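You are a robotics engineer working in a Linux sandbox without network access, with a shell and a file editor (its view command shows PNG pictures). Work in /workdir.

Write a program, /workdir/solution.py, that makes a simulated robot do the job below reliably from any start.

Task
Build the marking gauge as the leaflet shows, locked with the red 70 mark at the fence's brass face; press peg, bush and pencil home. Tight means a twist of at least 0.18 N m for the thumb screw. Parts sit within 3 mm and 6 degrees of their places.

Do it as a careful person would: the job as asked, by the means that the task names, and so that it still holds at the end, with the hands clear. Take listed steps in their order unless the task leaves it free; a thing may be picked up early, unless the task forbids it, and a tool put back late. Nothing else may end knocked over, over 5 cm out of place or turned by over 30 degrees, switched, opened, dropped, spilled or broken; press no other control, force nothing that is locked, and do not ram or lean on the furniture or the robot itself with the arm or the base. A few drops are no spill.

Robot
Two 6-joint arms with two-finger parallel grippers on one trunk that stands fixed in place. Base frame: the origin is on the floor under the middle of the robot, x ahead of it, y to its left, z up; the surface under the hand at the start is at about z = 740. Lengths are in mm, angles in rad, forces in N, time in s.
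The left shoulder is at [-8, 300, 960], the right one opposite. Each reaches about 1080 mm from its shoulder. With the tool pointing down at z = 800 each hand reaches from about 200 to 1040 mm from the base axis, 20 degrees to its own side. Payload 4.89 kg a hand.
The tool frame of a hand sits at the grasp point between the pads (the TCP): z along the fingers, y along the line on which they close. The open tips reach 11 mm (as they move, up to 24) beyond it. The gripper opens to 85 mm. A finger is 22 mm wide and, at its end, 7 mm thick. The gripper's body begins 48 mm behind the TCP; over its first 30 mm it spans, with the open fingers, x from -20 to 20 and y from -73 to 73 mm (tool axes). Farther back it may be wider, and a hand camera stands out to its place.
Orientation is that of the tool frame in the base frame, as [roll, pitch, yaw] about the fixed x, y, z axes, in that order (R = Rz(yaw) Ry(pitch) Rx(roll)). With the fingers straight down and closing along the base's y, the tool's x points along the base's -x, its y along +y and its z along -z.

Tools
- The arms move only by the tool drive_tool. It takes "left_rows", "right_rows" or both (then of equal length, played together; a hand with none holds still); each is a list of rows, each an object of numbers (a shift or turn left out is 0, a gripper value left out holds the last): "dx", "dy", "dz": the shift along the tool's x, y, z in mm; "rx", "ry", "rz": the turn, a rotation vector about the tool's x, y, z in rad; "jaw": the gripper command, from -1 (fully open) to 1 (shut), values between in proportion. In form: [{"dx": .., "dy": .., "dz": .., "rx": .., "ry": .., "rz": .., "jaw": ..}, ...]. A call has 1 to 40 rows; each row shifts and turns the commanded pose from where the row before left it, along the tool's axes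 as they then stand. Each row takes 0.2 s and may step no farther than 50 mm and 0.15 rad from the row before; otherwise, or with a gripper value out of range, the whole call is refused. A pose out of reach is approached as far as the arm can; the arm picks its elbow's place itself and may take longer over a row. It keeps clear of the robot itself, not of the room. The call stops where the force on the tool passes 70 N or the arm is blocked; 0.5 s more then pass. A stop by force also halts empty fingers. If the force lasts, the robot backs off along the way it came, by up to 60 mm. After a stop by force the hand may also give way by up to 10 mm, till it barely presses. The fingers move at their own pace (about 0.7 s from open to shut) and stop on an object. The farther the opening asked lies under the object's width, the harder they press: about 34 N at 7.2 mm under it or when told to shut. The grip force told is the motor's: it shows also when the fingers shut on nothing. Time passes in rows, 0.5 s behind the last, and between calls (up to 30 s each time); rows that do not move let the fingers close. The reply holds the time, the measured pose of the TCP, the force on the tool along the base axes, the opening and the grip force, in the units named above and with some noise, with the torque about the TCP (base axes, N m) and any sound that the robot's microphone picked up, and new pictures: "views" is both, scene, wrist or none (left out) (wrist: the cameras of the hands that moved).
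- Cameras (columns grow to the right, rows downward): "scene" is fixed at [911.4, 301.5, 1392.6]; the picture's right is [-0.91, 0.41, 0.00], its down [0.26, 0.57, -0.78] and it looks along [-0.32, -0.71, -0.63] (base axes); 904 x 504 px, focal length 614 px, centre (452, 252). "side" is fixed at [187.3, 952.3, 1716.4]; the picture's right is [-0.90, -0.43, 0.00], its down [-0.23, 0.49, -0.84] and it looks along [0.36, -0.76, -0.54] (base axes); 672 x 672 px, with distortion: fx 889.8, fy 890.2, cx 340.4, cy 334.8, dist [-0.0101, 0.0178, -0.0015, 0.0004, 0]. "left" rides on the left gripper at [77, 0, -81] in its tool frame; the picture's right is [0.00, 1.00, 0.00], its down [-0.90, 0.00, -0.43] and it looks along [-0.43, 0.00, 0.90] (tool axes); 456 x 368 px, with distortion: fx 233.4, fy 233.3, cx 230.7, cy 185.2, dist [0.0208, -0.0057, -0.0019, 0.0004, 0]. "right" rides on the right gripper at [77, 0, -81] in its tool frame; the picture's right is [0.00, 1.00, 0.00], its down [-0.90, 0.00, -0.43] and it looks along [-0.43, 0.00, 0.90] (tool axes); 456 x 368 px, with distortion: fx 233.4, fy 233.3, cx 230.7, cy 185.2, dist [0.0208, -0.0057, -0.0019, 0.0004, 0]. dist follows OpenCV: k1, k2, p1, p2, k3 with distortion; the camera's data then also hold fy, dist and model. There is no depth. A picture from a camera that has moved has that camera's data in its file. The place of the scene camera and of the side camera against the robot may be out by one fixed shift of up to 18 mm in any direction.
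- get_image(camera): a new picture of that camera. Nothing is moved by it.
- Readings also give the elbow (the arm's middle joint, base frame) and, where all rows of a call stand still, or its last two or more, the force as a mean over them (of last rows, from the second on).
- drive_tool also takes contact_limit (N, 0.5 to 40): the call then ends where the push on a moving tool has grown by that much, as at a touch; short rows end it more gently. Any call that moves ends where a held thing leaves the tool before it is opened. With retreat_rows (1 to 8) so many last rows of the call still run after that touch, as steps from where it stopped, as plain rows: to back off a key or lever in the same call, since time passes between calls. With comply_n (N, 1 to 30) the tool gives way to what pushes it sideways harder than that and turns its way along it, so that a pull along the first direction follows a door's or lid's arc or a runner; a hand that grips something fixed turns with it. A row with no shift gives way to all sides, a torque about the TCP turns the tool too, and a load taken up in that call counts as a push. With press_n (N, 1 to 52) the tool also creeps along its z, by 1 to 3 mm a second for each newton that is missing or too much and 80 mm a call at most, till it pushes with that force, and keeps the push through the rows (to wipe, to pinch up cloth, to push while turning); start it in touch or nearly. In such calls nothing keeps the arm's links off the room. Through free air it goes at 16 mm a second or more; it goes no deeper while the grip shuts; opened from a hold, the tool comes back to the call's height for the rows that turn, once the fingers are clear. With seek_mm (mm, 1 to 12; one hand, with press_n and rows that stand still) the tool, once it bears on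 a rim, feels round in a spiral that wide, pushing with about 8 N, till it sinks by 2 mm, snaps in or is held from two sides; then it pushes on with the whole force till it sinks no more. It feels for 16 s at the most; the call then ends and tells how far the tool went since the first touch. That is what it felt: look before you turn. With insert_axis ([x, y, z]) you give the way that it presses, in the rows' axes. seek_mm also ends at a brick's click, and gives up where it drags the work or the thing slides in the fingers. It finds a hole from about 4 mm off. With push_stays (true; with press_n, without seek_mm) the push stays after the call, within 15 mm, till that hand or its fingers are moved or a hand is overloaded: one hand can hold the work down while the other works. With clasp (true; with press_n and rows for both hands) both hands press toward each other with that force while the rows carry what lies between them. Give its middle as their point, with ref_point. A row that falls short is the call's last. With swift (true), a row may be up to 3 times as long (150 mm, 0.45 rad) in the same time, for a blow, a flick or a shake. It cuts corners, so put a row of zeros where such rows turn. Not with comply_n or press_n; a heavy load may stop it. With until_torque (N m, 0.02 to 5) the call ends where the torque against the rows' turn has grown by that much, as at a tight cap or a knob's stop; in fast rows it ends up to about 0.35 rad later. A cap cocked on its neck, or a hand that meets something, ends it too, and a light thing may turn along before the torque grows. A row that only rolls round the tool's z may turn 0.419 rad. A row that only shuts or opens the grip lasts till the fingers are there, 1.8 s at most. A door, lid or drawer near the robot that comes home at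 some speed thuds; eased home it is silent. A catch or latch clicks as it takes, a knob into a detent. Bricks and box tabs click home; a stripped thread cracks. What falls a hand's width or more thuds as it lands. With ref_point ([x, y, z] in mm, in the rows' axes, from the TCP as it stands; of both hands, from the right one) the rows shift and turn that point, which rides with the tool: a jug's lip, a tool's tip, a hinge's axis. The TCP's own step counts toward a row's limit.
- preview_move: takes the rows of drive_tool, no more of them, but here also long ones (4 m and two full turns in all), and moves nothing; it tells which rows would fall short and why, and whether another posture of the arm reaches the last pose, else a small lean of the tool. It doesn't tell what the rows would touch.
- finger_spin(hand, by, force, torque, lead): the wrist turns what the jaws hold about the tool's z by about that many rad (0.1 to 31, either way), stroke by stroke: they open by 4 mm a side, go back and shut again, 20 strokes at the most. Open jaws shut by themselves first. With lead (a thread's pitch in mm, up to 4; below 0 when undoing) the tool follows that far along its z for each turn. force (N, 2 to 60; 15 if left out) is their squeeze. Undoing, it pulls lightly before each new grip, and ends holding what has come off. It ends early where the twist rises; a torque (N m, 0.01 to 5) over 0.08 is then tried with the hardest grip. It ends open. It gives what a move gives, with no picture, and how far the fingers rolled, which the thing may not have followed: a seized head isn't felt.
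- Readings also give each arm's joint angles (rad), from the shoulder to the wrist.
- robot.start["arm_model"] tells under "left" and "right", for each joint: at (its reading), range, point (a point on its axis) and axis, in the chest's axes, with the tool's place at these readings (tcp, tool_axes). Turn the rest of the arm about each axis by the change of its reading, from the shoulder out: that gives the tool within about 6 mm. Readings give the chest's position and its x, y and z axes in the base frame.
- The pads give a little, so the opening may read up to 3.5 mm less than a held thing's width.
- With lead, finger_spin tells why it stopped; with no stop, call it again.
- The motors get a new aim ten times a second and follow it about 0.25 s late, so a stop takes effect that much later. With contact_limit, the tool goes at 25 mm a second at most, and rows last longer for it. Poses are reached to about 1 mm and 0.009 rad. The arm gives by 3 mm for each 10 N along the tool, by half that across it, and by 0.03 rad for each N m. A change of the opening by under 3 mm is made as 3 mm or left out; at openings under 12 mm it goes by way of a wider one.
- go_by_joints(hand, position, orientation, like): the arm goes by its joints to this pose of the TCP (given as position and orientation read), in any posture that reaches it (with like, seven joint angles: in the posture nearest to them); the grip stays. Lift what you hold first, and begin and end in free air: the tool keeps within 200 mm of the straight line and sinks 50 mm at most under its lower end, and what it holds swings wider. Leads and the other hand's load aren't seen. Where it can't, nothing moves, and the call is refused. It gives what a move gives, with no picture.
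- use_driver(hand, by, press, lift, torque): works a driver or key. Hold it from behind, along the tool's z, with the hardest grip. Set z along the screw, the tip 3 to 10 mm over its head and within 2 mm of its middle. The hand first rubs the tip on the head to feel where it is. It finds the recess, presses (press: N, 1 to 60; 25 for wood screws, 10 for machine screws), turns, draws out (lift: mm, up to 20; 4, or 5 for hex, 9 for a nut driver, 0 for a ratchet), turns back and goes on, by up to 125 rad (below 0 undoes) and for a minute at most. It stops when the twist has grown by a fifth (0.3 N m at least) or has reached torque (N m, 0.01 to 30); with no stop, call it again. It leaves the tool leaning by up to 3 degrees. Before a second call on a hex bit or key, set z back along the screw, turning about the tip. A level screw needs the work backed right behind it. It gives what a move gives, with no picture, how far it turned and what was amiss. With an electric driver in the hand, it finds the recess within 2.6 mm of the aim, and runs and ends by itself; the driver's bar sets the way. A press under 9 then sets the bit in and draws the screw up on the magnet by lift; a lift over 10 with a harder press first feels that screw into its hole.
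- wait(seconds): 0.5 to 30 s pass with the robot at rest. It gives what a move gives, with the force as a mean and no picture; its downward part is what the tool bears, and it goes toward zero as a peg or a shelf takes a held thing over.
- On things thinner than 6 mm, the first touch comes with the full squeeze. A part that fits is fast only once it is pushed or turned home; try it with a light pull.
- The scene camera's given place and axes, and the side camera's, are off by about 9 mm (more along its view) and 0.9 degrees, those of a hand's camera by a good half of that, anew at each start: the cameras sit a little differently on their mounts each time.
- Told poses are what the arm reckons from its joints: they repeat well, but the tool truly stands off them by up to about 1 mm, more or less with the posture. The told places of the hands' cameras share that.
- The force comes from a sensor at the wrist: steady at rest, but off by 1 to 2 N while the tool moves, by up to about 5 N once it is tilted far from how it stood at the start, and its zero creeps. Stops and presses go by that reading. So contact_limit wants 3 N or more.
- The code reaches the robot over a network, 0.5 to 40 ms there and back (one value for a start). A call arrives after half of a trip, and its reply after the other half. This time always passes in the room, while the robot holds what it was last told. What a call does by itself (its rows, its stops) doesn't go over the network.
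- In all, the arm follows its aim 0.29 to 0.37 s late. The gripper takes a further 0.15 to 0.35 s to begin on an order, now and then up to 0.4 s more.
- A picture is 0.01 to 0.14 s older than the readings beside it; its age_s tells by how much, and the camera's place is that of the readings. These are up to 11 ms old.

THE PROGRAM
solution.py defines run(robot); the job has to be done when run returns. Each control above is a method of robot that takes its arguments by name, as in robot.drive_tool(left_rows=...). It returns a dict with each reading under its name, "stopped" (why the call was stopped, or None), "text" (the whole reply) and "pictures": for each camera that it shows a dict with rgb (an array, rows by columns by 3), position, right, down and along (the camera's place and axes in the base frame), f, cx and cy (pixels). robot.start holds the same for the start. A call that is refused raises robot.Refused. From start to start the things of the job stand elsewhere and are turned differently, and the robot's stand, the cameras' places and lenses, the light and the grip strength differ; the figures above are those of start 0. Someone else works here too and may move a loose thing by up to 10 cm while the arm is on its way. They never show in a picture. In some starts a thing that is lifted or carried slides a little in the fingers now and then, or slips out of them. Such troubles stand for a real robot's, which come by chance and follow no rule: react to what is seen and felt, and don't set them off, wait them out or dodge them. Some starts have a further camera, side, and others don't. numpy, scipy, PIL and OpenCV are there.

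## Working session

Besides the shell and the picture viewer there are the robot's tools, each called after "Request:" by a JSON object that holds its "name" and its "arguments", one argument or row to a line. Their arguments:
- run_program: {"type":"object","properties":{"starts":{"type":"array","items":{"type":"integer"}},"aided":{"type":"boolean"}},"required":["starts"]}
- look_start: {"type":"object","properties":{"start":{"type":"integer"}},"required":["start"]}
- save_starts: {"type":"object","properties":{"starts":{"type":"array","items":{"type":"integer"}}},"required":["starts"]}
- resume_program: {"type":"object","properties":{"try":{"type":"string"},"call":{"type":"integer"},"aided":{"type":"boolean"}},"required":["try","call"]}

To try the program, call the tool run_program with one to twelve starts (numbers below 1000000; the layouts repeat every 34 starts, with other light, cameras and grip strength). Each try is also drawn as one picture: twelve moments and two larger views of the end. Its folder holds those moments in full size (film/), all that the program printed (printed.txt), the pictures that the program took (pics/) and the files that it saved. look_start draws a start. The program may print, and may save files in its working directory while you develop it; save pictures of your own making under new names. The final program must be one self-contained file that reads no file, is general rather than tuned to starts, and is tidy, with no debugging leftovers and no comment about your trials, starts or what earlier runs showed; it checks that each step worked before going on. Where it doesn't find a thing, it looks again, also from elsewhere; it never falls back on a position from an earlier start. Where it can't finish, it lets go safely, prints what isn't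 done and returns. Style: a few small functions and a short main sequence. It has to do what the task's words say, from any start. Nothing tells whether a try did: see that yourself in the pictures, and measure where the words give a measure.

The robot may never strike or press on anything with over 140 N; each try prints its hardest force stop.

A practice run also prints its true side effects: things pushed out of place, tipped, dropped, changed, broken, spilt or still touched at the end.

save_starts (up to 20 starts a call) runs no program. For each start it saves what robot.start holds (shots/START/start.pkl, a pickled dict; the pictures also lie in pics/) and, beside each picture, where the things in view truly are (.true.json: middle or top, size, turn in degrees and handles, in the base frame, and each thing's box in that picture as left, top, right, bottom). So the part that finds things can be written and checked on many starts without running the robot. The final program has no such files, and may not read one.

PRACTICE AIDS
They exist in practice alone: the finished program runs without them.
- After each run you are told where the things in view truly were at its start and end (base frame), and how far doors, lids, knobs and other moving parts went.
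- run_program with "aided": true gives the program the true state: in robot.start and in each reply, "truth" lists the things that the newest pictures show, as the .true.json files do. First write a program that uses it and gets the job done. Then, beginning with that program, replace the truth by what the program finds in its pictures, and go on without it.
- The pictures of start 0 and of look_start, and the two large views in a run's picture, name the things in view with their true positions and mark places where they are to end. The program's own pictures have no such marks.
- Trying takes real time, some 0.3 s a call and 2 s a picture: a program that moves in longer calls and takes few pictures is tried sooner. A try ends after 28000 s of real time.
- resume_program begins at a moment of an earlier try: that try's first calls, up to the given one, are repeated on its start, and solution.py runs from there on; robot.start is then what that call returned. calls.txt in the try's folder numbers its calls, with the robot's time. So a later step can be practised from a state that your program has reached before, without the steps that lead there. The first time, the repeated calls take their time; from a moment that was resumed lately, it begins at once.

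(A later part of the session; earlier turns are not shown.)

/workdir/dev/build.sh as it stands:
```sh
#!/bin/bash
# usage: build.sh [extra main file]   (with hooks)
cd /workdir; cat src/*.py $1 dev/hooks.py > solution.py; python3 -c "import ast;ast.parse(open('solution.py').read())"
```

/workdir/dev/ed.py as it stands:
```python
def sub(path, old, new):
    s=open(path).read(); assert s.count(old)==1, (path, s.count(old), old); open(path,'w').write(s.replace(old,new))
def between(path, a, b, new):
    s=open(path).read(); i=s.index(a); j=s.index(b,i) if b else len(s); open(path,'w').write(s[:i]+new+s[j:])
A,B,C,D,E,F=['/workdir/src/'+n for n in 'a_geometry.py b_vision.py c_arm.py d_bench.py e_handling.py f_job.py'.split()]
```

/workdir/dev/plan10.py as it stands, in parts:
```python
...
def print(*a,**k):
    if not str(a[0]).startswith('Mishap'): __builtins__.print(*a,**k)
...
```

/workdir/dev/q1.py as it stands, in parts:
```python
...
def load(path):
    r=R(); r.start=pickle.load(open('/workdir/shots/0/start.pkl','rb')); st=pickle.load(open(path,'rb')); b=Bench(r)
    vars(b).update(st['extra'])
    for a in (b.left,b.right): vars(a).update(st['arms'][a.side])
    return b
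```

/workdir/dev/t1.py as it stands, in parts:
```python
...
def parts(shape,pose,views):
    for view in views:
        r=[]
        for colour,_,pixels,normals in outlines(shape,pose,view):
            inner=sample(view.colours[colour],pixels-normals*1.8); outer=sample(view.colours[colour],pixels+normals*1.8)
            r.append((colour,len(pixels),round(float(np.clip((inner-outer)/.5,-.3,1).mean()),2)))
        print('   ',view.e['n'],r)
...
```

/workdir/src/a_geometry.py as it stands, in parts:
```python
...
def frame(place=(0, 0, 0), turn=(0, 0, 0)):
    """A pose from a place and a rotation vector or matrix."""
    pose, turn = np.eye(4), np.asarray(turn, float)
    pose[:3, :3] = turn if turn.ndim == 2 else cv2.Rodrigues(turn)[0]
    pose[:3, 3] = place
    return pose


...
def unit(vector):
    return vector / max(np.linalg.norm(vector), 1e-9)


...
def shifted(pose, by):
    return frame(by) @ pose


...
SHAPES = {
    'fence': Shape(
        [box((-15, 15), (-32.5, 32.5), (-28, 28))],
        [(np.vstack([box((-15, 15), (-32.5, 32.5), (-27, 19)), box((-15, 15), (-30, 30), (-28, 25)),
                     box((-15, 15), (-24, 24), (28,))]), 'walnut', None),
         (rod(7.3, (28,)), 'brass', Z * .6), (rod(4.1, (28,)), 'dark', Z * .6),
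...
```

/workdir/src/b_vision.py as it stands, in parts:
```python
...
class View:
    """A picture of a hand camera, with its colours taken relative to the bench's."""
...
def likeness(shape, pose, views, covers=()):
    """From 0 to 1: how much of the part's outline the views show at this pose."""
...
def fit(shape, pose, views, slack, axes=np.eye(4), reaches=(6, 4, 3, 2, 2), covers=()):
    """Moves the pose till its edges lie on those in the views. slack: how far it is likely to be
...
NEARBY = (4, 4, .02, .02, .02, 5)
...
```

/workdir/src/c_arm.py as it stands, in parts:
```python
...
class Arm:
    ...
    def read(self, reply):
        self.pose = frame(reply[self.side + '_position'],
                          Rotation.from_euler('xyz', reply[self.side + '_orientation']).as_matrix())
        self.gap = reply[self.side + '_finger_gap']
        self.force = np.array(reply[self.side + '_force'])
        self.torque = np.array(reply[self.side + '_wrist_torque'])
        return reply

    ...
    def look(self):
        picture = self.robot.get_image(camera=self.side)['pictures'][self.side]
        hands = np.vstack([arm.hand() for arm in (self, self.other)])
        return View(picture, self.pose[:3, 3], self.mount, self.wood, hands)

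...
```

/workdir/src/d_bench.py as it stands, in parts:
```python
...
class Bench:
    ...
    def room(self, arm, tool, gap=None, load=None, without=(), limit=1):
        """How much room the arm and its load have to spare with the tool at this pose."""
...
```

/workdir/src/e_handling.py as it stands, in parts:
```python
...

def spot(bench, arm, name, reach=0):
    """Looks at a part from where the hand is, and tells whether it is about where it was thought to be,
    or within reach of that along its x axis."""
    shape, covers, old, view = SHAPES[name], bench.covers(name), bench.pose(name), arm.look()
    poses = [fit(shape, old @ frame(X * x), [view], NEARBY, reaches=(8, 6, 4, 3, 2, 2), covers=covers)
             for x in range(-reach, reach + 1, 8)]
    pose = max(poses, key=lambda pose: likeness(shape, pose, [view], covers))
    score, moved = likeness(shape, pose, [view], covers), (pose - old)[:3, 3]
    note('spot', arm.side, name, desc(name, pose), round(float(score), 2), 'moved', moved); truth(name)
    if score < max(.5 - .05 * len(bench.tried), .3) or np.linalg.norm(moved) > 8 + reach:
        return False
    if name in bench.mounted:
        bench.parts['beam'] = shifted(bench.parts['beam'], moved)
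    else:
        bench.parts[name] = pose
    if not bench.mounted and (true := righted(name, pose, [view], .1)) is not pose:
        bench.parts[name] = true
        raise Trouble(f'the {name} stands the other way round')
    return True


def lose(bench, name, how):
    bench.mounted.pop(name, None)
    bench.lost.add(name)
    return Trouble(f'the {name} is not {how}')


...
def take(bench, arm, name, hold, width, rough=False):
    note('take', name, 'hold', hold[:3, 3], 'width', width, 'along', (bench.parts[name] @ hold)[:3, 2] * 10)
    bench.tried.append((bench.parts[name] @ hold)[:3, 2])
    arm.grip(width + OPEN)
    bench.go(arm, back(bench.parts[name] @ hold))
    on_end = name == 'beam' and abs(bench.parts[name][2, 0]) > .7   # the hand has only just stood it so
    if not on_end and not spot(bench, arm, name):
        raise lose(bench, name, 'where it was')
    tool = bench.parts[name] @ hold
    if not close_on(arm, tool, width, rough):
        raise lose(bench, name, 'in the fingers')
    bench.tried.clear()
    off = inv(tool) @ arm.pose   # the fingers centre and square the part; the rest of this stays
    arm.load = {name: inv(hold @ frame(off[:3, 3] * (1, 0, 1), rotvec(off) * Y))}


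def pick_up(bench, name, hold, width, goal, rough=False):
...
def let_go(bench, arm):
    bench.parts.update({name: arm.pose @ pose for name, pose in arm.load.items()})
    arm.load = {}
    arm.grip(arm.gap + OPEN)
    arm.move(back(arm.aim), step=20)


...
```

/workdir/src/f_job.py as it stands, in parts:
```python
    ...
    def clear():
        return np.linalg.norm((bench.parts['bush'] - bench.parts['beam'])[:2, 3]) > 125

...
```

Request:
{"name": "run_program", "arguments": {
  "starts": [222,195,3,12,27,40]
}}

```text
start 222: the program ran to its end; ended at 387 s after 291 calls; force stops 0; side effects: none; picture: runs/055_start222/film.png
truly, at the start (base frame, mm): gauge fence middle [621.0, -526.0, 768.0], turned -107.0 degrees; gauge beam middle [714.0, -327.0, 749.0], turned 65.0 degrees; thumb screw middle [540.0, -475.0, 753.0], turned 94.0 degrees; stop peg middle [735.0, -603.0, 775.0], turned -90.0 degrees; pencil bush middle [664.0, -339.0, 749.0], turned 165.0 degrees; pencil stub middle [734.0, -560.0, 786.0], turned -90.0 degrees; handle knob middle [530.0, -60.0, 751.0], turned -90.0 degrees; orange nail tin middle [600.0, -98.0, 769.0], turned -113.0 degrees; yellow nail tin middle [600.0, -20.0, 769.0], turned -130.0 degrees; black nail tin middle [678.0, -98.0, 769.0], turned -79.0 degrees; white nail tin middle [678.0, -20.0, 769.0], turned -96.0 degrees; blue nail tin middle [756.0, -98.0, 769.0], turned -45.0 degrees; red nail tin middle [756.0, -20.0, 769.0], turned -62.0 degrees; tote floor middle [610.0, 170.0, 747.0], turned -90.0 degrees
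truly, at the end (base frame, mm): gauge fence middle [445.0, -230.0, 768.0], turned 89.0 degrees; gauge beam middle [445.0, -92.0, 749.0], turned 90.0 degrees; thumb screw middle [540.0, -475.0, 753.0], turned 94.0 degrees; stop peg middle [735.0, -603.0, 775.0], turned -90.0 degrees; pencil bush middle [664.0, -339.0, 749.0], turned 165.0 degrees; pencil stub middle [734.0, -560.0, 786.0], turned -90.0 degrees; handle knob middle [530.0, -60.0, 751.0], turned -90.0 degrees; yellow nail tin middle [600.0, -20.0, 769.0], turned -130.0 degrees; orange nail tin middle [600.0, -98.0, 769.0], turned -113.0 degrees; white nail tin middle [678.0, -20.0, 769.0], turned -96.0 degrees; tote floor middle [610.0, 170.0, 747.0], turned -90.0 degrees; black nail tin middle [678.0, -98.0, 769.0], turned -79.0 degrees; long divider middle [735.0, 140.0, 764.0], turned -90.0 degrees; blue nail tin middle [756.0, -98.0, 769.0], turned -45.0 degrees; tote side middle [775.0, 140.0, 764.0], turned -90.0 degrees; tote side middle [815.0, 140.0, 764.0], turned -90.0 degrees

start 195: the program ran to its end; ended at 408 s after 297 calls; force stops 0; side effects: none; picture: runs/055_start195/film.png
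truly, at the start (base frame, mm): gauge fence middle [619.0, -181.0, 768.0], turned 163.0 degrees; gauge beam middle [732.0, -116.0, 749.0], turned -123.0 degrees; thumb screw middle [695.0, -312.0, 753.0], turned 160.0 degrees; stop peg middle [785.0, -453.0, 775.0], turned -90.0 degrees; pencil bush middle [702.0, -379.0, 750.0], turned -62.0 degrees; pencil stub middle [784.0, -410.0, 786.0], turned -90.0 degrees; orange nail tin middle [650.0, 52.0, 769.0], turned -113.0 degrees; yellow nail tin middle [650.0, 130.0, 769.0], turned -130.0 degrees; handle knob middle [580.0, 90.0, 751.0], turned -90.0 degrees; black nail tin middle [728.0, 52.0, 769.0], turned -79.0 degrees; white nail tin middle [728.0, 130.0, 769.0], turned -96.0 degrees; blue nail tin middle [806.0, 52.0, 769.0], turned -45.0 degrees; red nail tin middle [806.0, 130.0, 769.0], turned -62.0 degrees; tote floor middle [660.0, 320.0, 747.0], turned -90.0 degrees
truly, at the end (base frame, mm): gauge fence middle [495.0, -229.0, 768.0], turned 90.0 degrees; gauge beam middle [494.0, -91.0, 749.0], turned 90.0 degrees; thumb screw middle [695.0, -312.0, 753.0], turned 160.0 degrees; stop peg middle [785.0, -453.0, 775.0], turned -90.0 degrees; pencil bush middle [702.0, -379.0, 750.0], turned -62.0 degrees; pencil stub middle [784.0, -410.0, 786.0], turned -90.0 degrees; handle knob middle [580.0, 90.0, 751.0], turned -90.0 degrees; orange nail tin middle [650.0, 52.0, 769.0], turned -113.0 degrees; yellow nail tin middle [650.0, 130.0, 769.0], turned -130.0 degrees; black nail tin middle [728.0, 52.0, 769.0], turned -79.0 degrees; white nail tin middle [728.0, 130.0, 769.0], turned -96.0 degrees; blue nail tin middle [806.0, 52.0, 769.0], turned -45.0 degrees; red nail tin middle [806.0, 130.0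, 769.0], turned -62.0 degrees; tote floor middle [660.0, 320.0, 747.0], turned -90.0 degrees; tote side middle [825.0, 290.0, 764.0], turned -90.0 degrees

start 3: the program ran to its end; ended at 489 s after 362 calls; force stops 0; side effects: none; picture: runs/055_start3/film.png
truly, at the start (base frame, mm): gauge fence middle [561.0, -317.0, 768.0], turned -146.0 degrees; gauge beam middle [707.0, -184.0, 749.0], turned -103.0 degrees; thumb screw middle [717.0, -586.0, 753.0], turned -76.0 degrees; stop peg middle [735.0, -503.0, 775.0], turned -90.0 degrees; pencil bush middle [716.0, -110.0, 768.0], turned 178.0 degrees; pencil stub middle [734.0, -460.0, 786.0], turned -90.0 degrees; orange nail tin middle [600.0, 2.0, 769.0], turned -113.0 degrees; handle knob middle [530.0, 40.0, 751.0], turned -90.0 degrees; yellow nail tin middle [600.0, 80.0, 769.0], turned -130.0 degrees; black nail tin middle [678.0, 2.0, 769.0], turned -79.0 degrees; white nail tin middle [678.0, 80.0, 769.0], turned -96.0 degrees; blue nail tin middle [756.0, 2.0, 769.0], turned -45.0 degrees; red nail tin middle [756.0, 80.0, 769.0], turned -62.0 degrees
truly, at the end (base frame, mm): gauge fence middle [444.0, -232.0, 768.0], turned 89.0 degrees; gauge beam middle [444.0, -89.0, 749.0], turned 90.0 degrees; thumb screw middle [717.0, -586.0, 753.0], turned -76.0 degrees; stop peg middle [735.0, -503.0, 775.0], turned -90.0 degrees; pencil bush middle [573.0, -203.0, 750.0], turned -69.0 degrees; pencil stub middle [734.0, -460.0, 786.0], turned -90.0 degrees; handle knob middle [530.0, 40.0, 751.0], turned -90.0 degrees; orange nail tin middle [600.0, 2.0, 769.0], turned -113.0 degrees; yellow nail tin middle [600.0, 80.0, 769.0], turned -130.0 degrees; black nail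 tin middle [678.0, 2.0, 769.0], turned -79.0 degrees; white nail tin middle [678.0, 80.0, 769.0], turned -96.0 degrees; blue nail tin middle [756.0, 2.0, 769.0], turned -45.0 degrees; red nail tin middle [756.0, 80.0, 769.0], turned -62.0 degrees
Mishap: the beam has slipped out of the fingers.
Mishap: the beam has slipped out of the fingers.
Mishap: the fence is not where it was.

start 12: the program ran to its end; ended at 398 s after 298 calls; force stops 0; side effects: none; picture: runs/055_start12/film.png
truly, at the start (base frame, mm): gauge fence middle [561.0, -361.0, 768.0], turned 92.0 degrees; gauge beam middle [691.0, -191.0, 749.0], turned 140.0 degrees; thumb screw middle [779.0, -338.0, 753.0], turned 24.0 degrees; stop peg middle [785.0, -553.0, 775.0], turned -90.0 degrees; pencil bush middle [848.0, -503.0, 750.0], turned -142.0 degrees; pencil stub middle [784.0, -510.0, 786.0], turned -90.0 degrees; handle knob middle [580.0, -10.0, 751.0], turned -90.0 degrees; orange nail tin middle [650.0, -48.0, 769.0], turned -113.0 degrees; yellow nail tin middle [650.0, 30.0, 769.0], turned -130.0 degrees; black nail tin middle [728.0, -48.0, 769.0], turned -79.0 degrees; white nail tin middle [728.0, 30.0, 769.0], turned -96.0 degrees; blue nail tin middle [806.0, -48.0, 769.0], turned -45.0 degrees
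truly, at the end (base frame, mm): gauge fence middle [496.0, -230.0, 768.0], turned 90.0 degrees; gauge beam middle [497.0, -90.0, 749.0], turned 90.0 degrees; thumb screw middle [779.0, -338.0, 753.0], turned 24.0 degrees; stop peg middle [785.0, -553.0, 775.0], turned -90.0 degrees; pencil bush middle [848.0, -503.0, 750.0], turned -142.0 degrees; pencil stub middle [784.0, -510.0, 786.0], turned -90.0 degrees; handle knob middle [580.0, -10.0, 751.0], turned -90.0 degrees; yellow nail tin middle [650.0, 30.0, 769.0], turned -130.0 degrees; orange nail tin middle [650.0, -48.0, 769.0], turned -113.0 degrees; white nail tin middle [728.0, 30.0, 769.0], turned -96.0 degrees; black nail tin middle [728.0, -48.0, 769.0], turned -79.0 degrees; red nail tin middle [806.0, 30.0, 769.0], turned -62.0 degrees; blue nail tin middle [806.0, -48.0, 769.0], turned -45.0 degrees

start 27: the program ran to its end; ended at 379 s after 281 calls; force stops 0; side effects: none; picture: runs/055_start27/film.png
truly, at the start (base frame, mm): gauge fence middle [781.0, -291.0, 768.0], turned 1.0 degrees; gauge beam middle [879.0, -243.0, 749.0], turned 98.0 degrees; thumb screw middle [900.0, -561.0, 753.0], turned -40.0 degrees; stop peg middle [835.0, -503.0, 775.0], turned -90.0 degrees; pencil bush middle [759.0, -134.0, 750.0], turned -60.0 degrees; pencil stub middle [834.0, -460.0, 786.0], turned -90.0 degrees; handle knob middle [630.0, 40.0, 751.0], turned -90.0 degrees; yellow nail tin middle [700.0, 80.0, 769.0], turned -130.0 degrees; orange nail tin middle [700.0, 2.0, 769.0], turned -113.0 degrees; white nail tin middle [778.0, 80.0, 769.0], turned -96.0 degrees; black nail tin middle [778.0, 2.0, 769.0], turned -79.0 degrees; tote floor middle [710.0, 270.0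, 747.0], turned -90.0 degrees; red nail tin middle [856.0, 80.0, 769.0], turned -62.0 degrees; blue nail tin middle [856.0, 2.0, 769.0], turned -45.0 degrees; long divider middle [835.0, 240.0, 764.0], turned -90.0 degrees
truly, at the end (base frame, mm): gauge fence middle [545.0, -231.0, 768.0], turned 90.0 degrees; gauge beam middle [545.0, -91.0, 749.0], turned 90.0 degrees; thumb screw middle [900.0, -561.0, 753.0], turned -40.0 degrees; stop peg middle [835.0, -503.0, 775.0], turned -90.0 degrees; pencil bush middle [760.0, -133.0, 750.0], turned -10.0 degrees; pencil stub middle [834.0, -460.0, 786.0], turned -90.0 degrees; handle knob middle [630.0, 40.0, 751.0], turned -90.0 degrees; orange nail tin middle [700.0, 2.0, 769.0], turned -113.0 degrees; yellow nail tin middle [700.0, 80.0, 769.0], turned -130.0 degrees; black nail tin middle [778.0, 2.0, 769.0], turned -79.0 degrees; white nail tin middle [778.0, 80.0, 769.0], turned -96.0 degrees; blue nail tin middle [856.0, 2.0, 769.0], turned -45.0 degrees; tote floor middle [710.0, 270.0, 747.0], turned -90.0 degrees; red nail tin middle [856.0, 80.0, 769.0], turned -62.0 degrees; long divider middle [835.0, 240.0, 764.0], turned -90.0 degrees; tote side middle [875.0, 240.0, 764.0], turned -90.0 degrees

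start 40: the program ran to its end; ended at 376 s after 263 calls; force stops 0; side effects: none; picture: runs/055_start40/film.png
truly, at the start (base frame, mm): gauge fence middle [781.0, -564.0, 768.0], turned -81.0 degrees; gauge beam middle [643.0, -158.0, 749.0], turned -95.0 degrees; thumb screw middle [524.0, -352.0, 753.0], turned -80.0 degrees; stop peg middle [735.0, -503.0, 775.0], turned -90.0 degrees; pencil bush middle [601.0, -397.0, 750.0], turned -150.0 degrees; pencil stub middle [734.0, -460.0, 786.0], turned -90.0 degrees; orange nail tin middle [600.0, 2.0, 769.0], turned -113.0 degrees; handle knob middle [530.0, 40.0, 751.0], turned -90.0 degrees; yellow nail tin middle [600.0, 80.0, 769.0], turned -130.0 degrees; black nail tin middle [678.0, 2.0, 769.0], turned -79.0 degrees; white nail tin middle [678.0, 80.0, 769.0], turned -96.0 degrees; blue nail tin middle [756.0, 2.0, 769.0], turned -45.0 degrees; red nail tin middle [756.0, 80.0, 769.0], turned -62.0 degrees
truly, at the end (base frame, mm): gauge fence middle [444.0, -230.0, 768.0], turned 91.0 degrees; gauge beam middle [444.0, -90.0, 749.0], turned 90.0 degrees; thumb screw middle [567.0, -304.0, 753.0], turned 138.0 degrees; stop peg middle [735.0, -503.0, 775.0], turned -90.0 degrees; pencil bush middle [601.0, -397.0, 750.0], turned -150.0 degrees; pencil stub middle [734.0, -460.0, 786.0], turned -90.0 degrees; handle knob middle [530.0, 40.0, 751.0], turned -90.0 degrees; orange nail tin middle [600.0, 2.0, 769.0], turned -113.0 degrees; yellow nail tin middle [600.0, 80.0, 769.0], turned -130.0 degrees; black nail tin middle [678.0, 2.0, 769.0], turned -79.0 degrees; white nail tin middle [678.0, 80.0, 769.0], turned -96.0 degrees; blue nail tin middle [756.0, 2.0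, 769.0], turned -45.0 degrees; tote floor middle [610.0, 270.0, 747.0], turned -90.0 degrees; red nail tin middle [756.0, 80.0, 769.0], turned -62.0 degrees; long divider middle [735.0, 240.0, 764.0], turned -90.0 degrees; tote side middle [775.0, 240.0, 764.0], turned -90.0 degrees
```

```bash
cd /workdir && cat > dev/g1.py <<'EOF'
import glob,pickle,sys,time
src=''.join(open(f).read() for f in sorted(glob.glob('/workdir/src/*.py')))
note=truth=lambda *a,**k:None; desc=lambda *a:''
exec(src)
from PIL import Image,ImageDraw
ims=[]
for d in sorted(glob.glob('/workdir/runs/055_*/log.pkl')):
    L=pickle.load(open(d,'rb'))
    for c in L['cases']:
        v=L['views'][c['i']]; view=View(v['picture'],v['tcp'],v['mount'],v['wood'],v['hands'])
        shape=SHAPES[c['name']]; way=unit(np.cross(v['tool'][:3,1],Z)); t=time.time()
        bys=np.arange(-96,97,8)
        sc=np.array([likeness(shape,fit(shape,shifted(c['believed'],way*b),[view],NEARBY,reaches=(8,6,4,3,2,2)),[view]) for b in bys])
        near=sc[np.abs(bys)<=8].max(); far=sc[np.abs(bys)>16].max()
        print(d.split('/')[-2][4:],c['side'],c['name'],'true',-c['by'],'best',bys[sc.argmax()],'near %.2f far %.2f lead %.2f'%(near,far,far-near),'gap %.0f'%v['gap'],'along',v['tool'][:3,2].round(1),'%.1fs'%(time.time()-t))
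        if '222' in d:
            im=Image.fromarray(v['picture']['rgb']); ImageDraw.Draw(im).text((4,4),f"{c['side']} {c['name']} {c['by']}",fill=(255,0,0)); ims.append(im)
n=5; S=Image.new('RGB',(n*366,-(-len(ims)//n)*296))
for k,im in enumerate(ims): S.paste(im.resize((364,294)),(k%n*366,k//n*296))
S.save('/tmp/a.png')
EOF
export OMP_NUM_THREADS=1; python3 dev/g1.py
```

```text
start12 right beam true 0 best 0 near 0.94 far 0.56 lead -0.37 gap 22 along [-0.  0. -1.] 0.3s
start12 right beam true 0 best 0 near 0.94 far 0.56 lead -0.37 gap 22 along [-0.  0. -1.] 0.3s
start12 right beam true -25 best -24 near 0.43 far 0.91 lead 0.48 gap 22 along [-0.  0. -1.] 0.2s
start12 right beam true 25 best 24 near 0.37 far 0.83 lead 0.46 gap 22 along [-0.  0. -1.] 0.3s
start12 right beam true -55 best -56 near 0.40 far 0.92 lead 0.52 gap 22 along [-0.  0. -1.] 0.3s
start12 right beam true 55 best 56 near 0.19 far 0.90 lead 0.71 gap 22 along [-0. -0. -1.] 0.3s
start12 right beam true -88 best -88 near 0.35 far 0.86 lead 0.51 gap 22 along [ 0. -0. -1.] 0.3s
start12 right beam true 88 best 88 near 0.12 far 0.79 lead 0.66 gap 22 along [ 0. -0. -1.] 0.2s
start12 right fence true 0 best 0 near 0.79 far 0.12 lead -0.66 gap 66 along [-0.  0. -1.] 0.3s
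start12 right fence true 0 best 0 near 0.77 far 0.12 lead -0.65 gap 66 along [-0.  0. -1.] 0.3s
start12 right fence true 20 best 24 near 0.17 far 0.81 lead 0.65 gap 66 along [-0.  0. -1.] 0.3s
start12 right fence true 0 best 0 near 0.84 far 0.19 lead -0.65 gap 30 along [ 0. -0. -1.] 0.3s
start12 right fence true -25 best -24 near 0.16 far 0.87 lead 0.71 gap 30 along [ 0. -0. -1.] 0.3s
start12 right fence true 25 best 24 near 0.17 far 0.92 lead 0.75 gap 30 along [ 0. -0. -1.] 0.3s
start12 right fence true 0 best 0 near 0.81 far 0.13 lead -0.67 gap 66 along [ 0. -0. -1.] 0.3s
start12 left beam true 0 best 0 near 0.95 far 0.62 lead -0.33 gap 22 along [ 0.  -0.8 -0.6] 0.3s
start12 left beam true 25 best 24 near 0.42 far 0.95 lead 0.52 gap 22 along [ 0.  -0.8 -0.6] 0.3s
start12 left beam true 45 best 48 near 0.31 far 0.89 lead 0.58 gap 22 along [ 0.  -0.8 -0.6] 0.3s
start195 right beam true 0 best 0 near 0.93 far 0.72 lead -0.21 gap 22 along [-0.  0. -1.] 0.3s
start195 right beam true 0 best 0 near 0.93 far 0.72 lead -0.21 gap 22 along [-0.  0. -1.] 0.3s
start195 right beam true -25 best -24 near 0.52 far 0.90 lead 0.38 gap 22 along [-0.  0. -1.] 0.3s
start195 right beam true 25 best 24 near 0.51 far 0.91 lead 0.40 gap 22 along [-0.  0. -1.] 0.3s
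start195 right beam true -55 best -56 near 0.47 far 0.91 lead 0.44 gap 22 along [-0.  0. -1.] 0.3s
start195 right beam true 55 best 56 near 0.32 far 0.90 lead 0.58 gap 22 along [-0.  0. -1.] 0.3s
start195 right beam true 88 best 88 near 0.20 far 0.88 lead 0.68 gap 22 along [-0.  0. -1.] 0.3s
start195 right fence true 0 best 0 near 0.84 far 0.12 lead -0.72 gap 66 along [-0. -0. -1.] 0.3s
start195 right fence true 0 best 0 near 0.84 far 0.13 lead -0.71 gap 66 along [ 0. -0. -1.] 0.3s
start195 right fence true 20 best 24 near 0.24 far 0.84 lead 0.60 gap 66 along [-0. -0. -1.] 0.3s
start195 right fence true 0 best 0 near 0.90 far 0.23 lead -0.67 gap 30 along [ 0.  0. -1.] 0.3s
start195 right fence true -25 best -24 near 0.21 far 0.85 lead 0.63 gap 30 along [-0.  0. -1.] 0.3s
start195 right fence true 25 best 24 near 0.07 far 0.87 lead 0.80 gap 30 along [-0.  0. -1.] 0.3s
start195 right fence true 0 best 0 near 0.80 far 0.15 lead -0.66 gap 66 along [-0.  0. -1.] 0.3s
start195 left beam true 0 best 0 near 0.94 far 0.66 lead -0.29 gap 22 along [ 0.  -0.8 -0.6] 0.3s
start195 left beam true 25 best 24 near 0.38 far 0.95 lead 0.56 gap 22 along [ 0.  -0.8 -0.6] 0.3s
start195 left beam true 45 best 40 near 0.34 far 0.93 lead 0.60 gap 22 along [ 0.  -0.8 -0.6] 0.3s
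start222 right beam true 0 best 0 near 0.93 far 0.57 lead -0.36 gap 22 along [-0. -0. -1.] 0.3s
start222 right beam true 0 best 0 near 0.93 far 0.59 lead -0.34 gap 22 along [-0. -0. -1.] 0.3s
start222 right beam true -25 best -32 near 0.52 far 0.91 lead 0.38 gap 22 along [-0. -0. -1.] 0.3s
start222 right beam true -55 best -56 near 0.47 far 0.92 lead 0.44 gap 22 along [ 0. -0. -1.] 0.3s
start222 right beam true -88 best -88 near 0.48 far 0.86 lead 0.38 gap 22 along [-0. -0. -1.] 0.3s
start222 right beam true 88 best 88 near 0.18 far 0.88 lead 0.70 gap 22 along [ 0.  0. -1.] 0.3s
start222 right fence true 0 best 0 near 0.89 far 0.15 lead -0.73 gap 66 along [ 0. -0. -1.] 0.3s
start222 right fence true 0 best 0 near 0.88 far 0.15 lead -0.72 gap 66 along [-0.  0. -1.] 0.3s
start222 right fence true -20 best -24 near 0.12 far 0.93 lead 0.81 gap 66 along [-0.  0. -1.] 0.3s
start222 right fence true 0 best 0 near 0.82 far 0.21 lead -0.61 gap 30 along [ 0. -0. -1.] 0.3s
start222 right fence true -25 best -24 near 0.19 far 0.86 lead 0.66 gap 30 along [ 0. -0. -1.] 0.3s
start222 right fence true 25 best 24 near 0.13 far 0.83 lead 0.70 gap 30 along [-0. -0. -1.] 0.3s
start222 right fence true 0 best 0 near 0.81 far 0.13 lead -0.68 gap 66 along [ 0.  0. -1.] 0.3s
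start222 left beam true 0 best 0 near 0.94 far 0.67 lead -0.26 gap 22 along [-0.  -0.8 -0.6] 0.3s
start222 left beam true 25 best 24 near 0.32 far 0.93 lead 0.61 gap 22 along [-0.  -0.8 -0.6] 0.3s
start222 left beam true 45 best 48 near 0.31 far 0.83 lead 0.52 gap 22 along [-0.  -0.8 -0.6] 0.3s
start27 right beam true 0 best 0 near 0.94 far 0.67 lead -0.27 gap 22 along [-0. -0. -1.] 0.3s
start27 right beam true 0 best 0 near 0.94 far 0.66 lead -0.28 gap 22 along [-0. -0. -1.] 0.3s
start27 right beam true -25 best -32 near 0.44 far 0.91 lead 0.47 gap 22 along [-0. -0. -1.] 0.3s
start27 right beam true 25 best 24 near 0.48 far 0.93 lead 0.45 gap 22 along [-0. -0. -1.] 0.3s
start27 right beam true -55 best -56 near 0.37 far 0.92 lead 0.54 gap 22 along [-0. -0. -1.] 0.3s
start27 right beam true 55 best 56 near 0.38 far 0.91 lead 0.53 gap 22 along [-0. -0. -1.] 0.3s
start27 right beam true -88 best -88 near 0.35 far 0.88 lead 0.53 gap 22 along [-0. -0. -1.] 0.3s
start27 right beam true 88 best 88 near 0.32 far 0.79 lead 0.47 gap 22 along [-0. -0. -1.] 0.2s
start27 right fence true 0 best 0 near 0.86 far 0.17 lead -0.70 gap 66 along [ 0.  0. -1.] 0.3s
start27 right fence true 0 best 0 near 0.85 far 0.17 lead -0.69 gap 66 along [ 0. -0. -1.] 0.3s
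start27 right fence true -20 best -24 near 0.18 far 0.95 lead 0.77 gap 66 along [ 0. -0. -1.] 0.3s
start27 right fence true 0 best 0 near 0.82 far 0.12 lead -0.70 gap 30 along [ 0.  0. -1.] 0.3s
start27 right fence true -25 best -24 near 0.20 far 0.90 lead 0.70 gap 30 along [ 0.  0. -1.] 0.3s
start27 right fence true 25 best 24 near 0.16 far 0.83 lead 0.67 gap 30 along [ 0.  0. -1.] 0.3s
start27 right fence true 0 best 0 near 0.79 far 0.14 lead -0.65 gap 66 along [ 0.  0. -1.] 0.3s
start27 left beam true 0 best 0 near 0.94 far 0.61 lead -0.32 gap 22 along [ 0.  -0.8 -0.6] 0.3s
start27 left beam true 25 best 24 near 0.40 far 0.93 lead 0.53 gap 22 along [-0.  -0.8 -0.6] 0.3s
start27 left beam true 45 best 48 near 0.35 far 0.90 lead 0.55 gap 22 along [-0.  -0.8 -0.6] 0.3s
start3 right beam true 0 best 0 near 0.74 far 0.55 lead -0.19 gap 22 along [-0. -0. -1.] 0.2s
start3 right beam true 0 best -8 near 0.75 far 0.55 lead -0.20 gap 22 along [-0. -0. -1.] 0.3s
start3 right beam true -25 best -32 near 0.50 far 0.91 lead 0.40 gap 22 along [ 0. -0. -1.] 0.3s
start3 right beam true 25 best 24 near 0.44 far 0.87 lead 0.43 gap 22 along [ 0. -0. -1.] 0.2s
start3 right beam true -55 best -56 near 0.34 far 0.90 lead 0.56 gap 22 along [ 0. -0. -1.] 0.2s
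start3 right beam true -88 best -80 near 0.25 far 0.85 lead 0.60 gap 22 along [ 0. -0. -1.] 0.3s
start3 right fence true 0 best 0 near 0.76 far 0.21 lead -0.55 gap 66 along [-0.  0. -1.] 0.3s
start3 right fence true 0 best 0 near 0.75 far 0.24 lead -0.52 gap 66 along [-0.  0. -1.] 0.3s
start3 right fence true -20 best -24 near 0.15 far 0.84 lead 0.69 gap 66 along [-0.  0. -1.] 0.3s
start3 right fence true 0 best 0 near 0.81 far 0.13 lead -0.68 gap 30 along [ 0. -0. -1.] 0.3s
start3 right fence true -25 best -24 near 0.13 far 0.76 lead 0.63 gap 30 along [-0. -0. -1.] 0.3s
start3 right fence true 25 best 24 near 0.03 far 0.75 lead 0.72 gap 30 along [ 0.  0. -1.] 0.3s
start3 right fence true 0 best 0 near 0.73 far 0.18 lead -0.55 gap 66 along [-0.  0. -1.] 0.3s
start3 left beam true 0 best 0 near 0.94 far 0.64 lead -0.30 gap 22 along [-0.  -0.8 -0.6] 0.3s
start3 left beam true 25 best 24 near 0.39 far 0.94 lead 0.55 gap 22 along [-0.  -0.8 -0.6] 0.3s
start3 left beam true 45 best 48 near 0.31 far 0.84 lead 0.54 gap 22 along [-0.  -0.8 -0.6] 0.3s
start40 right beam true 0 best 0 near 0.94 far 0.60 lead -0.34 gap 22 along [ 0. -0. -1.] 0.2s
start40 right beam true 0 best 0 near 0.94 far 0.57 lead -0.37 gap 22 along [ 0. -0. -1.] 0.3s
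start40 right beam true -25 best -16 near 0.57 far 0.92 lead 0.35 gap 22 along [ 0. -0. -1.] 0.3s
start40 right beam true 25 best 24 near 0.43 far 0.93 lead 0.49 gap 22 along [ 0. -0. -1.] 0.2s
start40 right beam true -55 best -48 near 0.45 far 0.90 lead 0.45 gap 22 along [ 0. -0. -1.] 0.2s
start40 right beam true 55 best 56 near 0.32 far 0.92 lead 0.60 gap 22 along [ 0. -0. -1.] 0.2s
start40 right beam true -88 best -88 near 0.30 far 0.85 lead 0.55 gap 22 along [ 0. -0. -1.] 0.3s
start40 right beam true 88 best 88 near 0.34 far 0.80 lead 0.46 gap 22 along [-0.  0. -1.] 0.2s
start40 right fence true 0 best 0 near 0.74 far 0.06 lead -0.67 gap 66 along [ 0.1 -0.5 -0.9] 0.4s
start40 right fence true 0 best 0 near 0.75 far 0.06 lead -0.69 gap 66 along [ 0.1 -0.5 -0.9] 0.3s
start40 right fence true 20 best 16 near 0.12 far 0.72 lead 0.60 gap 66 along [ 0.1 -0.5 -0.9] 0.4s
start40 right fence true 0 best 0 near 0.77 far 0.16 lead -0.61 gap 66 along [-0. -0. -1.] 0.3s
start40 left beam true 0 best 8 near 0.95 far 0.61 lead -0.33 gap 22 along [-0.  -0.8 -0.6] 0.3s
start40 left beam true 25 best 24 near 0.39 far 0.94 lead 0.55 gap 22 along [-0.  -0.8 -0.6] 0.3s
start40 left beam true 45 best 40 near 0.32 far 0.93 lead 0.61 gap 22 along [-0.  -0.8 -0.6] 0.3s
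```

View /tmp/a.png

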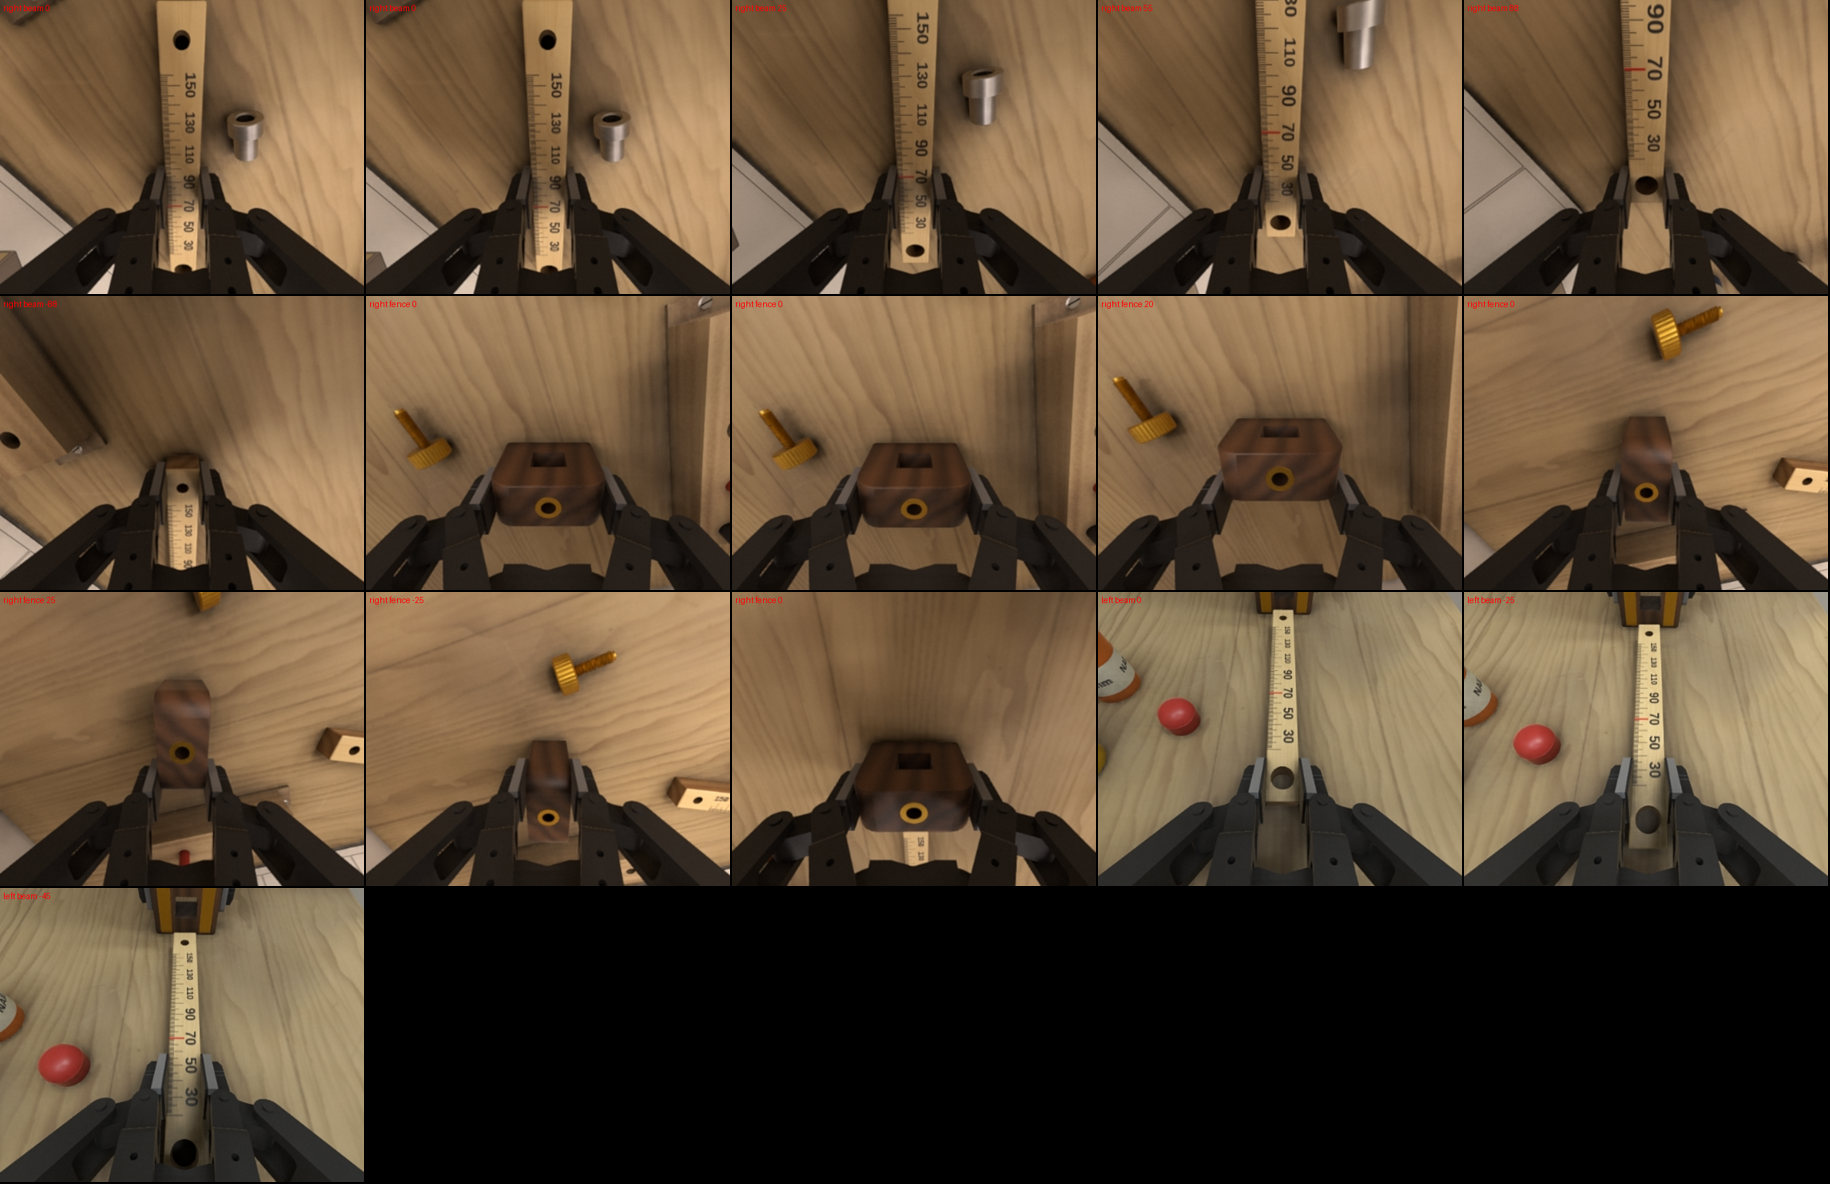

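```bash
cd /workdir && python3 - <<'EOF'
exec(open('dev/ed.py').read())
sub(E, '''def spot(bench, arm, name, reach=0):
    """Looks at a part from where the hand is, and tells whether it is about where it was thought to be,
    or within reach of that along its x axis."""
    shape, covers, old, view = SHAPES[name], bench.covers(name), bench.pose(name), arm.look()
    poses = [fit(shape, old @ frame(X * x), [view], NEARBY, reaches=(8, 6, 4, 3, 2, 2), covers=covers)
             for x in range(-reach, reach + 1, 8)]
    pose = max(poses, key=lambda pose: likeness(shape, pose, [view], covers))
    score, moved = likeness(shape, pose, [view], covers), (pose - old)[:3, 3]
''', '''def sighting(bench, name, view, shifts):
    """The part's likeliest pose in the view, starting from each of these shifts, and its likeness."""
    shape, covers = SHAPES[name], bench.covers(name)
    poses = [fit(shape, shifted(bench.pose(name), by), [view], NEARBY, reaches=(8, 6, 4, 3, 2, 2), covers=covers)
             for by in shifts]
    return max(((pose, likeness(shape, pose, [view], covers)) for pose in poses), key=lambda found: found[1])


def spot(bench, arm, name, reach=0):
    """Looks at a part from where the hand is, and tells whether it is about where it was thought to be,
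    or within reach of that along its x axis."""
    old, view = bench.pose(name), arm.look()
    pose, score = sighting(bench, name, view, np.outer(range(-reach, reach + 1, 8), old[:3, 0]))
    moved = (pose - old)[:3, 3]
''')
sub(E, '''def lose(bench, name, how):''', '''def held_amiss(bench, arm, name):
    """Whether a gripped part is seen to have been shifted along the pads before they closed on it."""
    view, way = arm.look(), unit(np.cross(arm.pose[:3, 1], Z))
    here, elsewhere = (sighting(bench, name, view, np.outer(shifts, way))[1]
                       for shifts in ((-8, 0, 8), np.r_[-96:-23:8, 24:97:8]))
    note('held', name, round(float(here), 2), round(float(elsewhere), 2))
    return elsewhere > max(here + .2, .6)


def lose(bench, name, how):''')
sub(E, '''        raise lose(bench, name, 'in the fingers')
    bench.tried.clear()
''', '''        raise lose(bench, name, 'in the fingers')
    if not SHAPES[name].round and held_amiss(bench, arm, name):
        let_go(bench, arm)
        raise lose(bench, name, 'held at the right place')
    bench.tried.clear()
''')
EOF
grep -n "round = " src/a_geometry.py; python3 - <<'EOF'
import glob
src=''.join(open(f).read() for f in sorted(glob.glob('/workdir/src/*.py')))
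exec(src); print({n:s.round for n,s in SHAPES.items()})
EOF
cat > dev/xmove.py <<'EOF'


# ---- injected last-moment shifts (practice only): the hand is sent beside the part instead
import random as _rnd
_spot=spot; _budget={}
def spot(bench,arm,name,reach=0):
    ok=_spot(bench,arm,name,reach)
    if not _budget: _rnd.seed(int(abs(bench.top*1e4))); _budget.update({('right','beam'):1,('right','fence'):1,('left','beam'):1})
    if ok and not bench.mounted and _budget.get((arm.side,name)):
        way=unit(np.cross(arm.pose[:3,1],Z)); old=bench.parts[name]
        by=way*(_rnd.choice((-1,1))*(_rnd.uniform(25,60) if name=='beam' else 19))
        if arm.side=='left': by=-old[:3,0]*30
        if all(bench.room(arm,shifted(arm.aim@frame(Z*b),by),None,{})>0 for b in (30,45,60)):
            _budget[arm.side,name]-=1; bench.parts[name]=shifted(old,by); note('DROP shift',name,by)
    return ok
EOF
dev/build.sh dev/xmove.py
```

```text
83:    around = np.linspace(0, 2 * np.pi, 24, endpoint=False)
101:        self.round = len(solids[0]) > 8
{'fence': False, 'beam': False, 'holder': False, 'screw': True, 'bush': True, 'peg': True, 'pencil': True}
```

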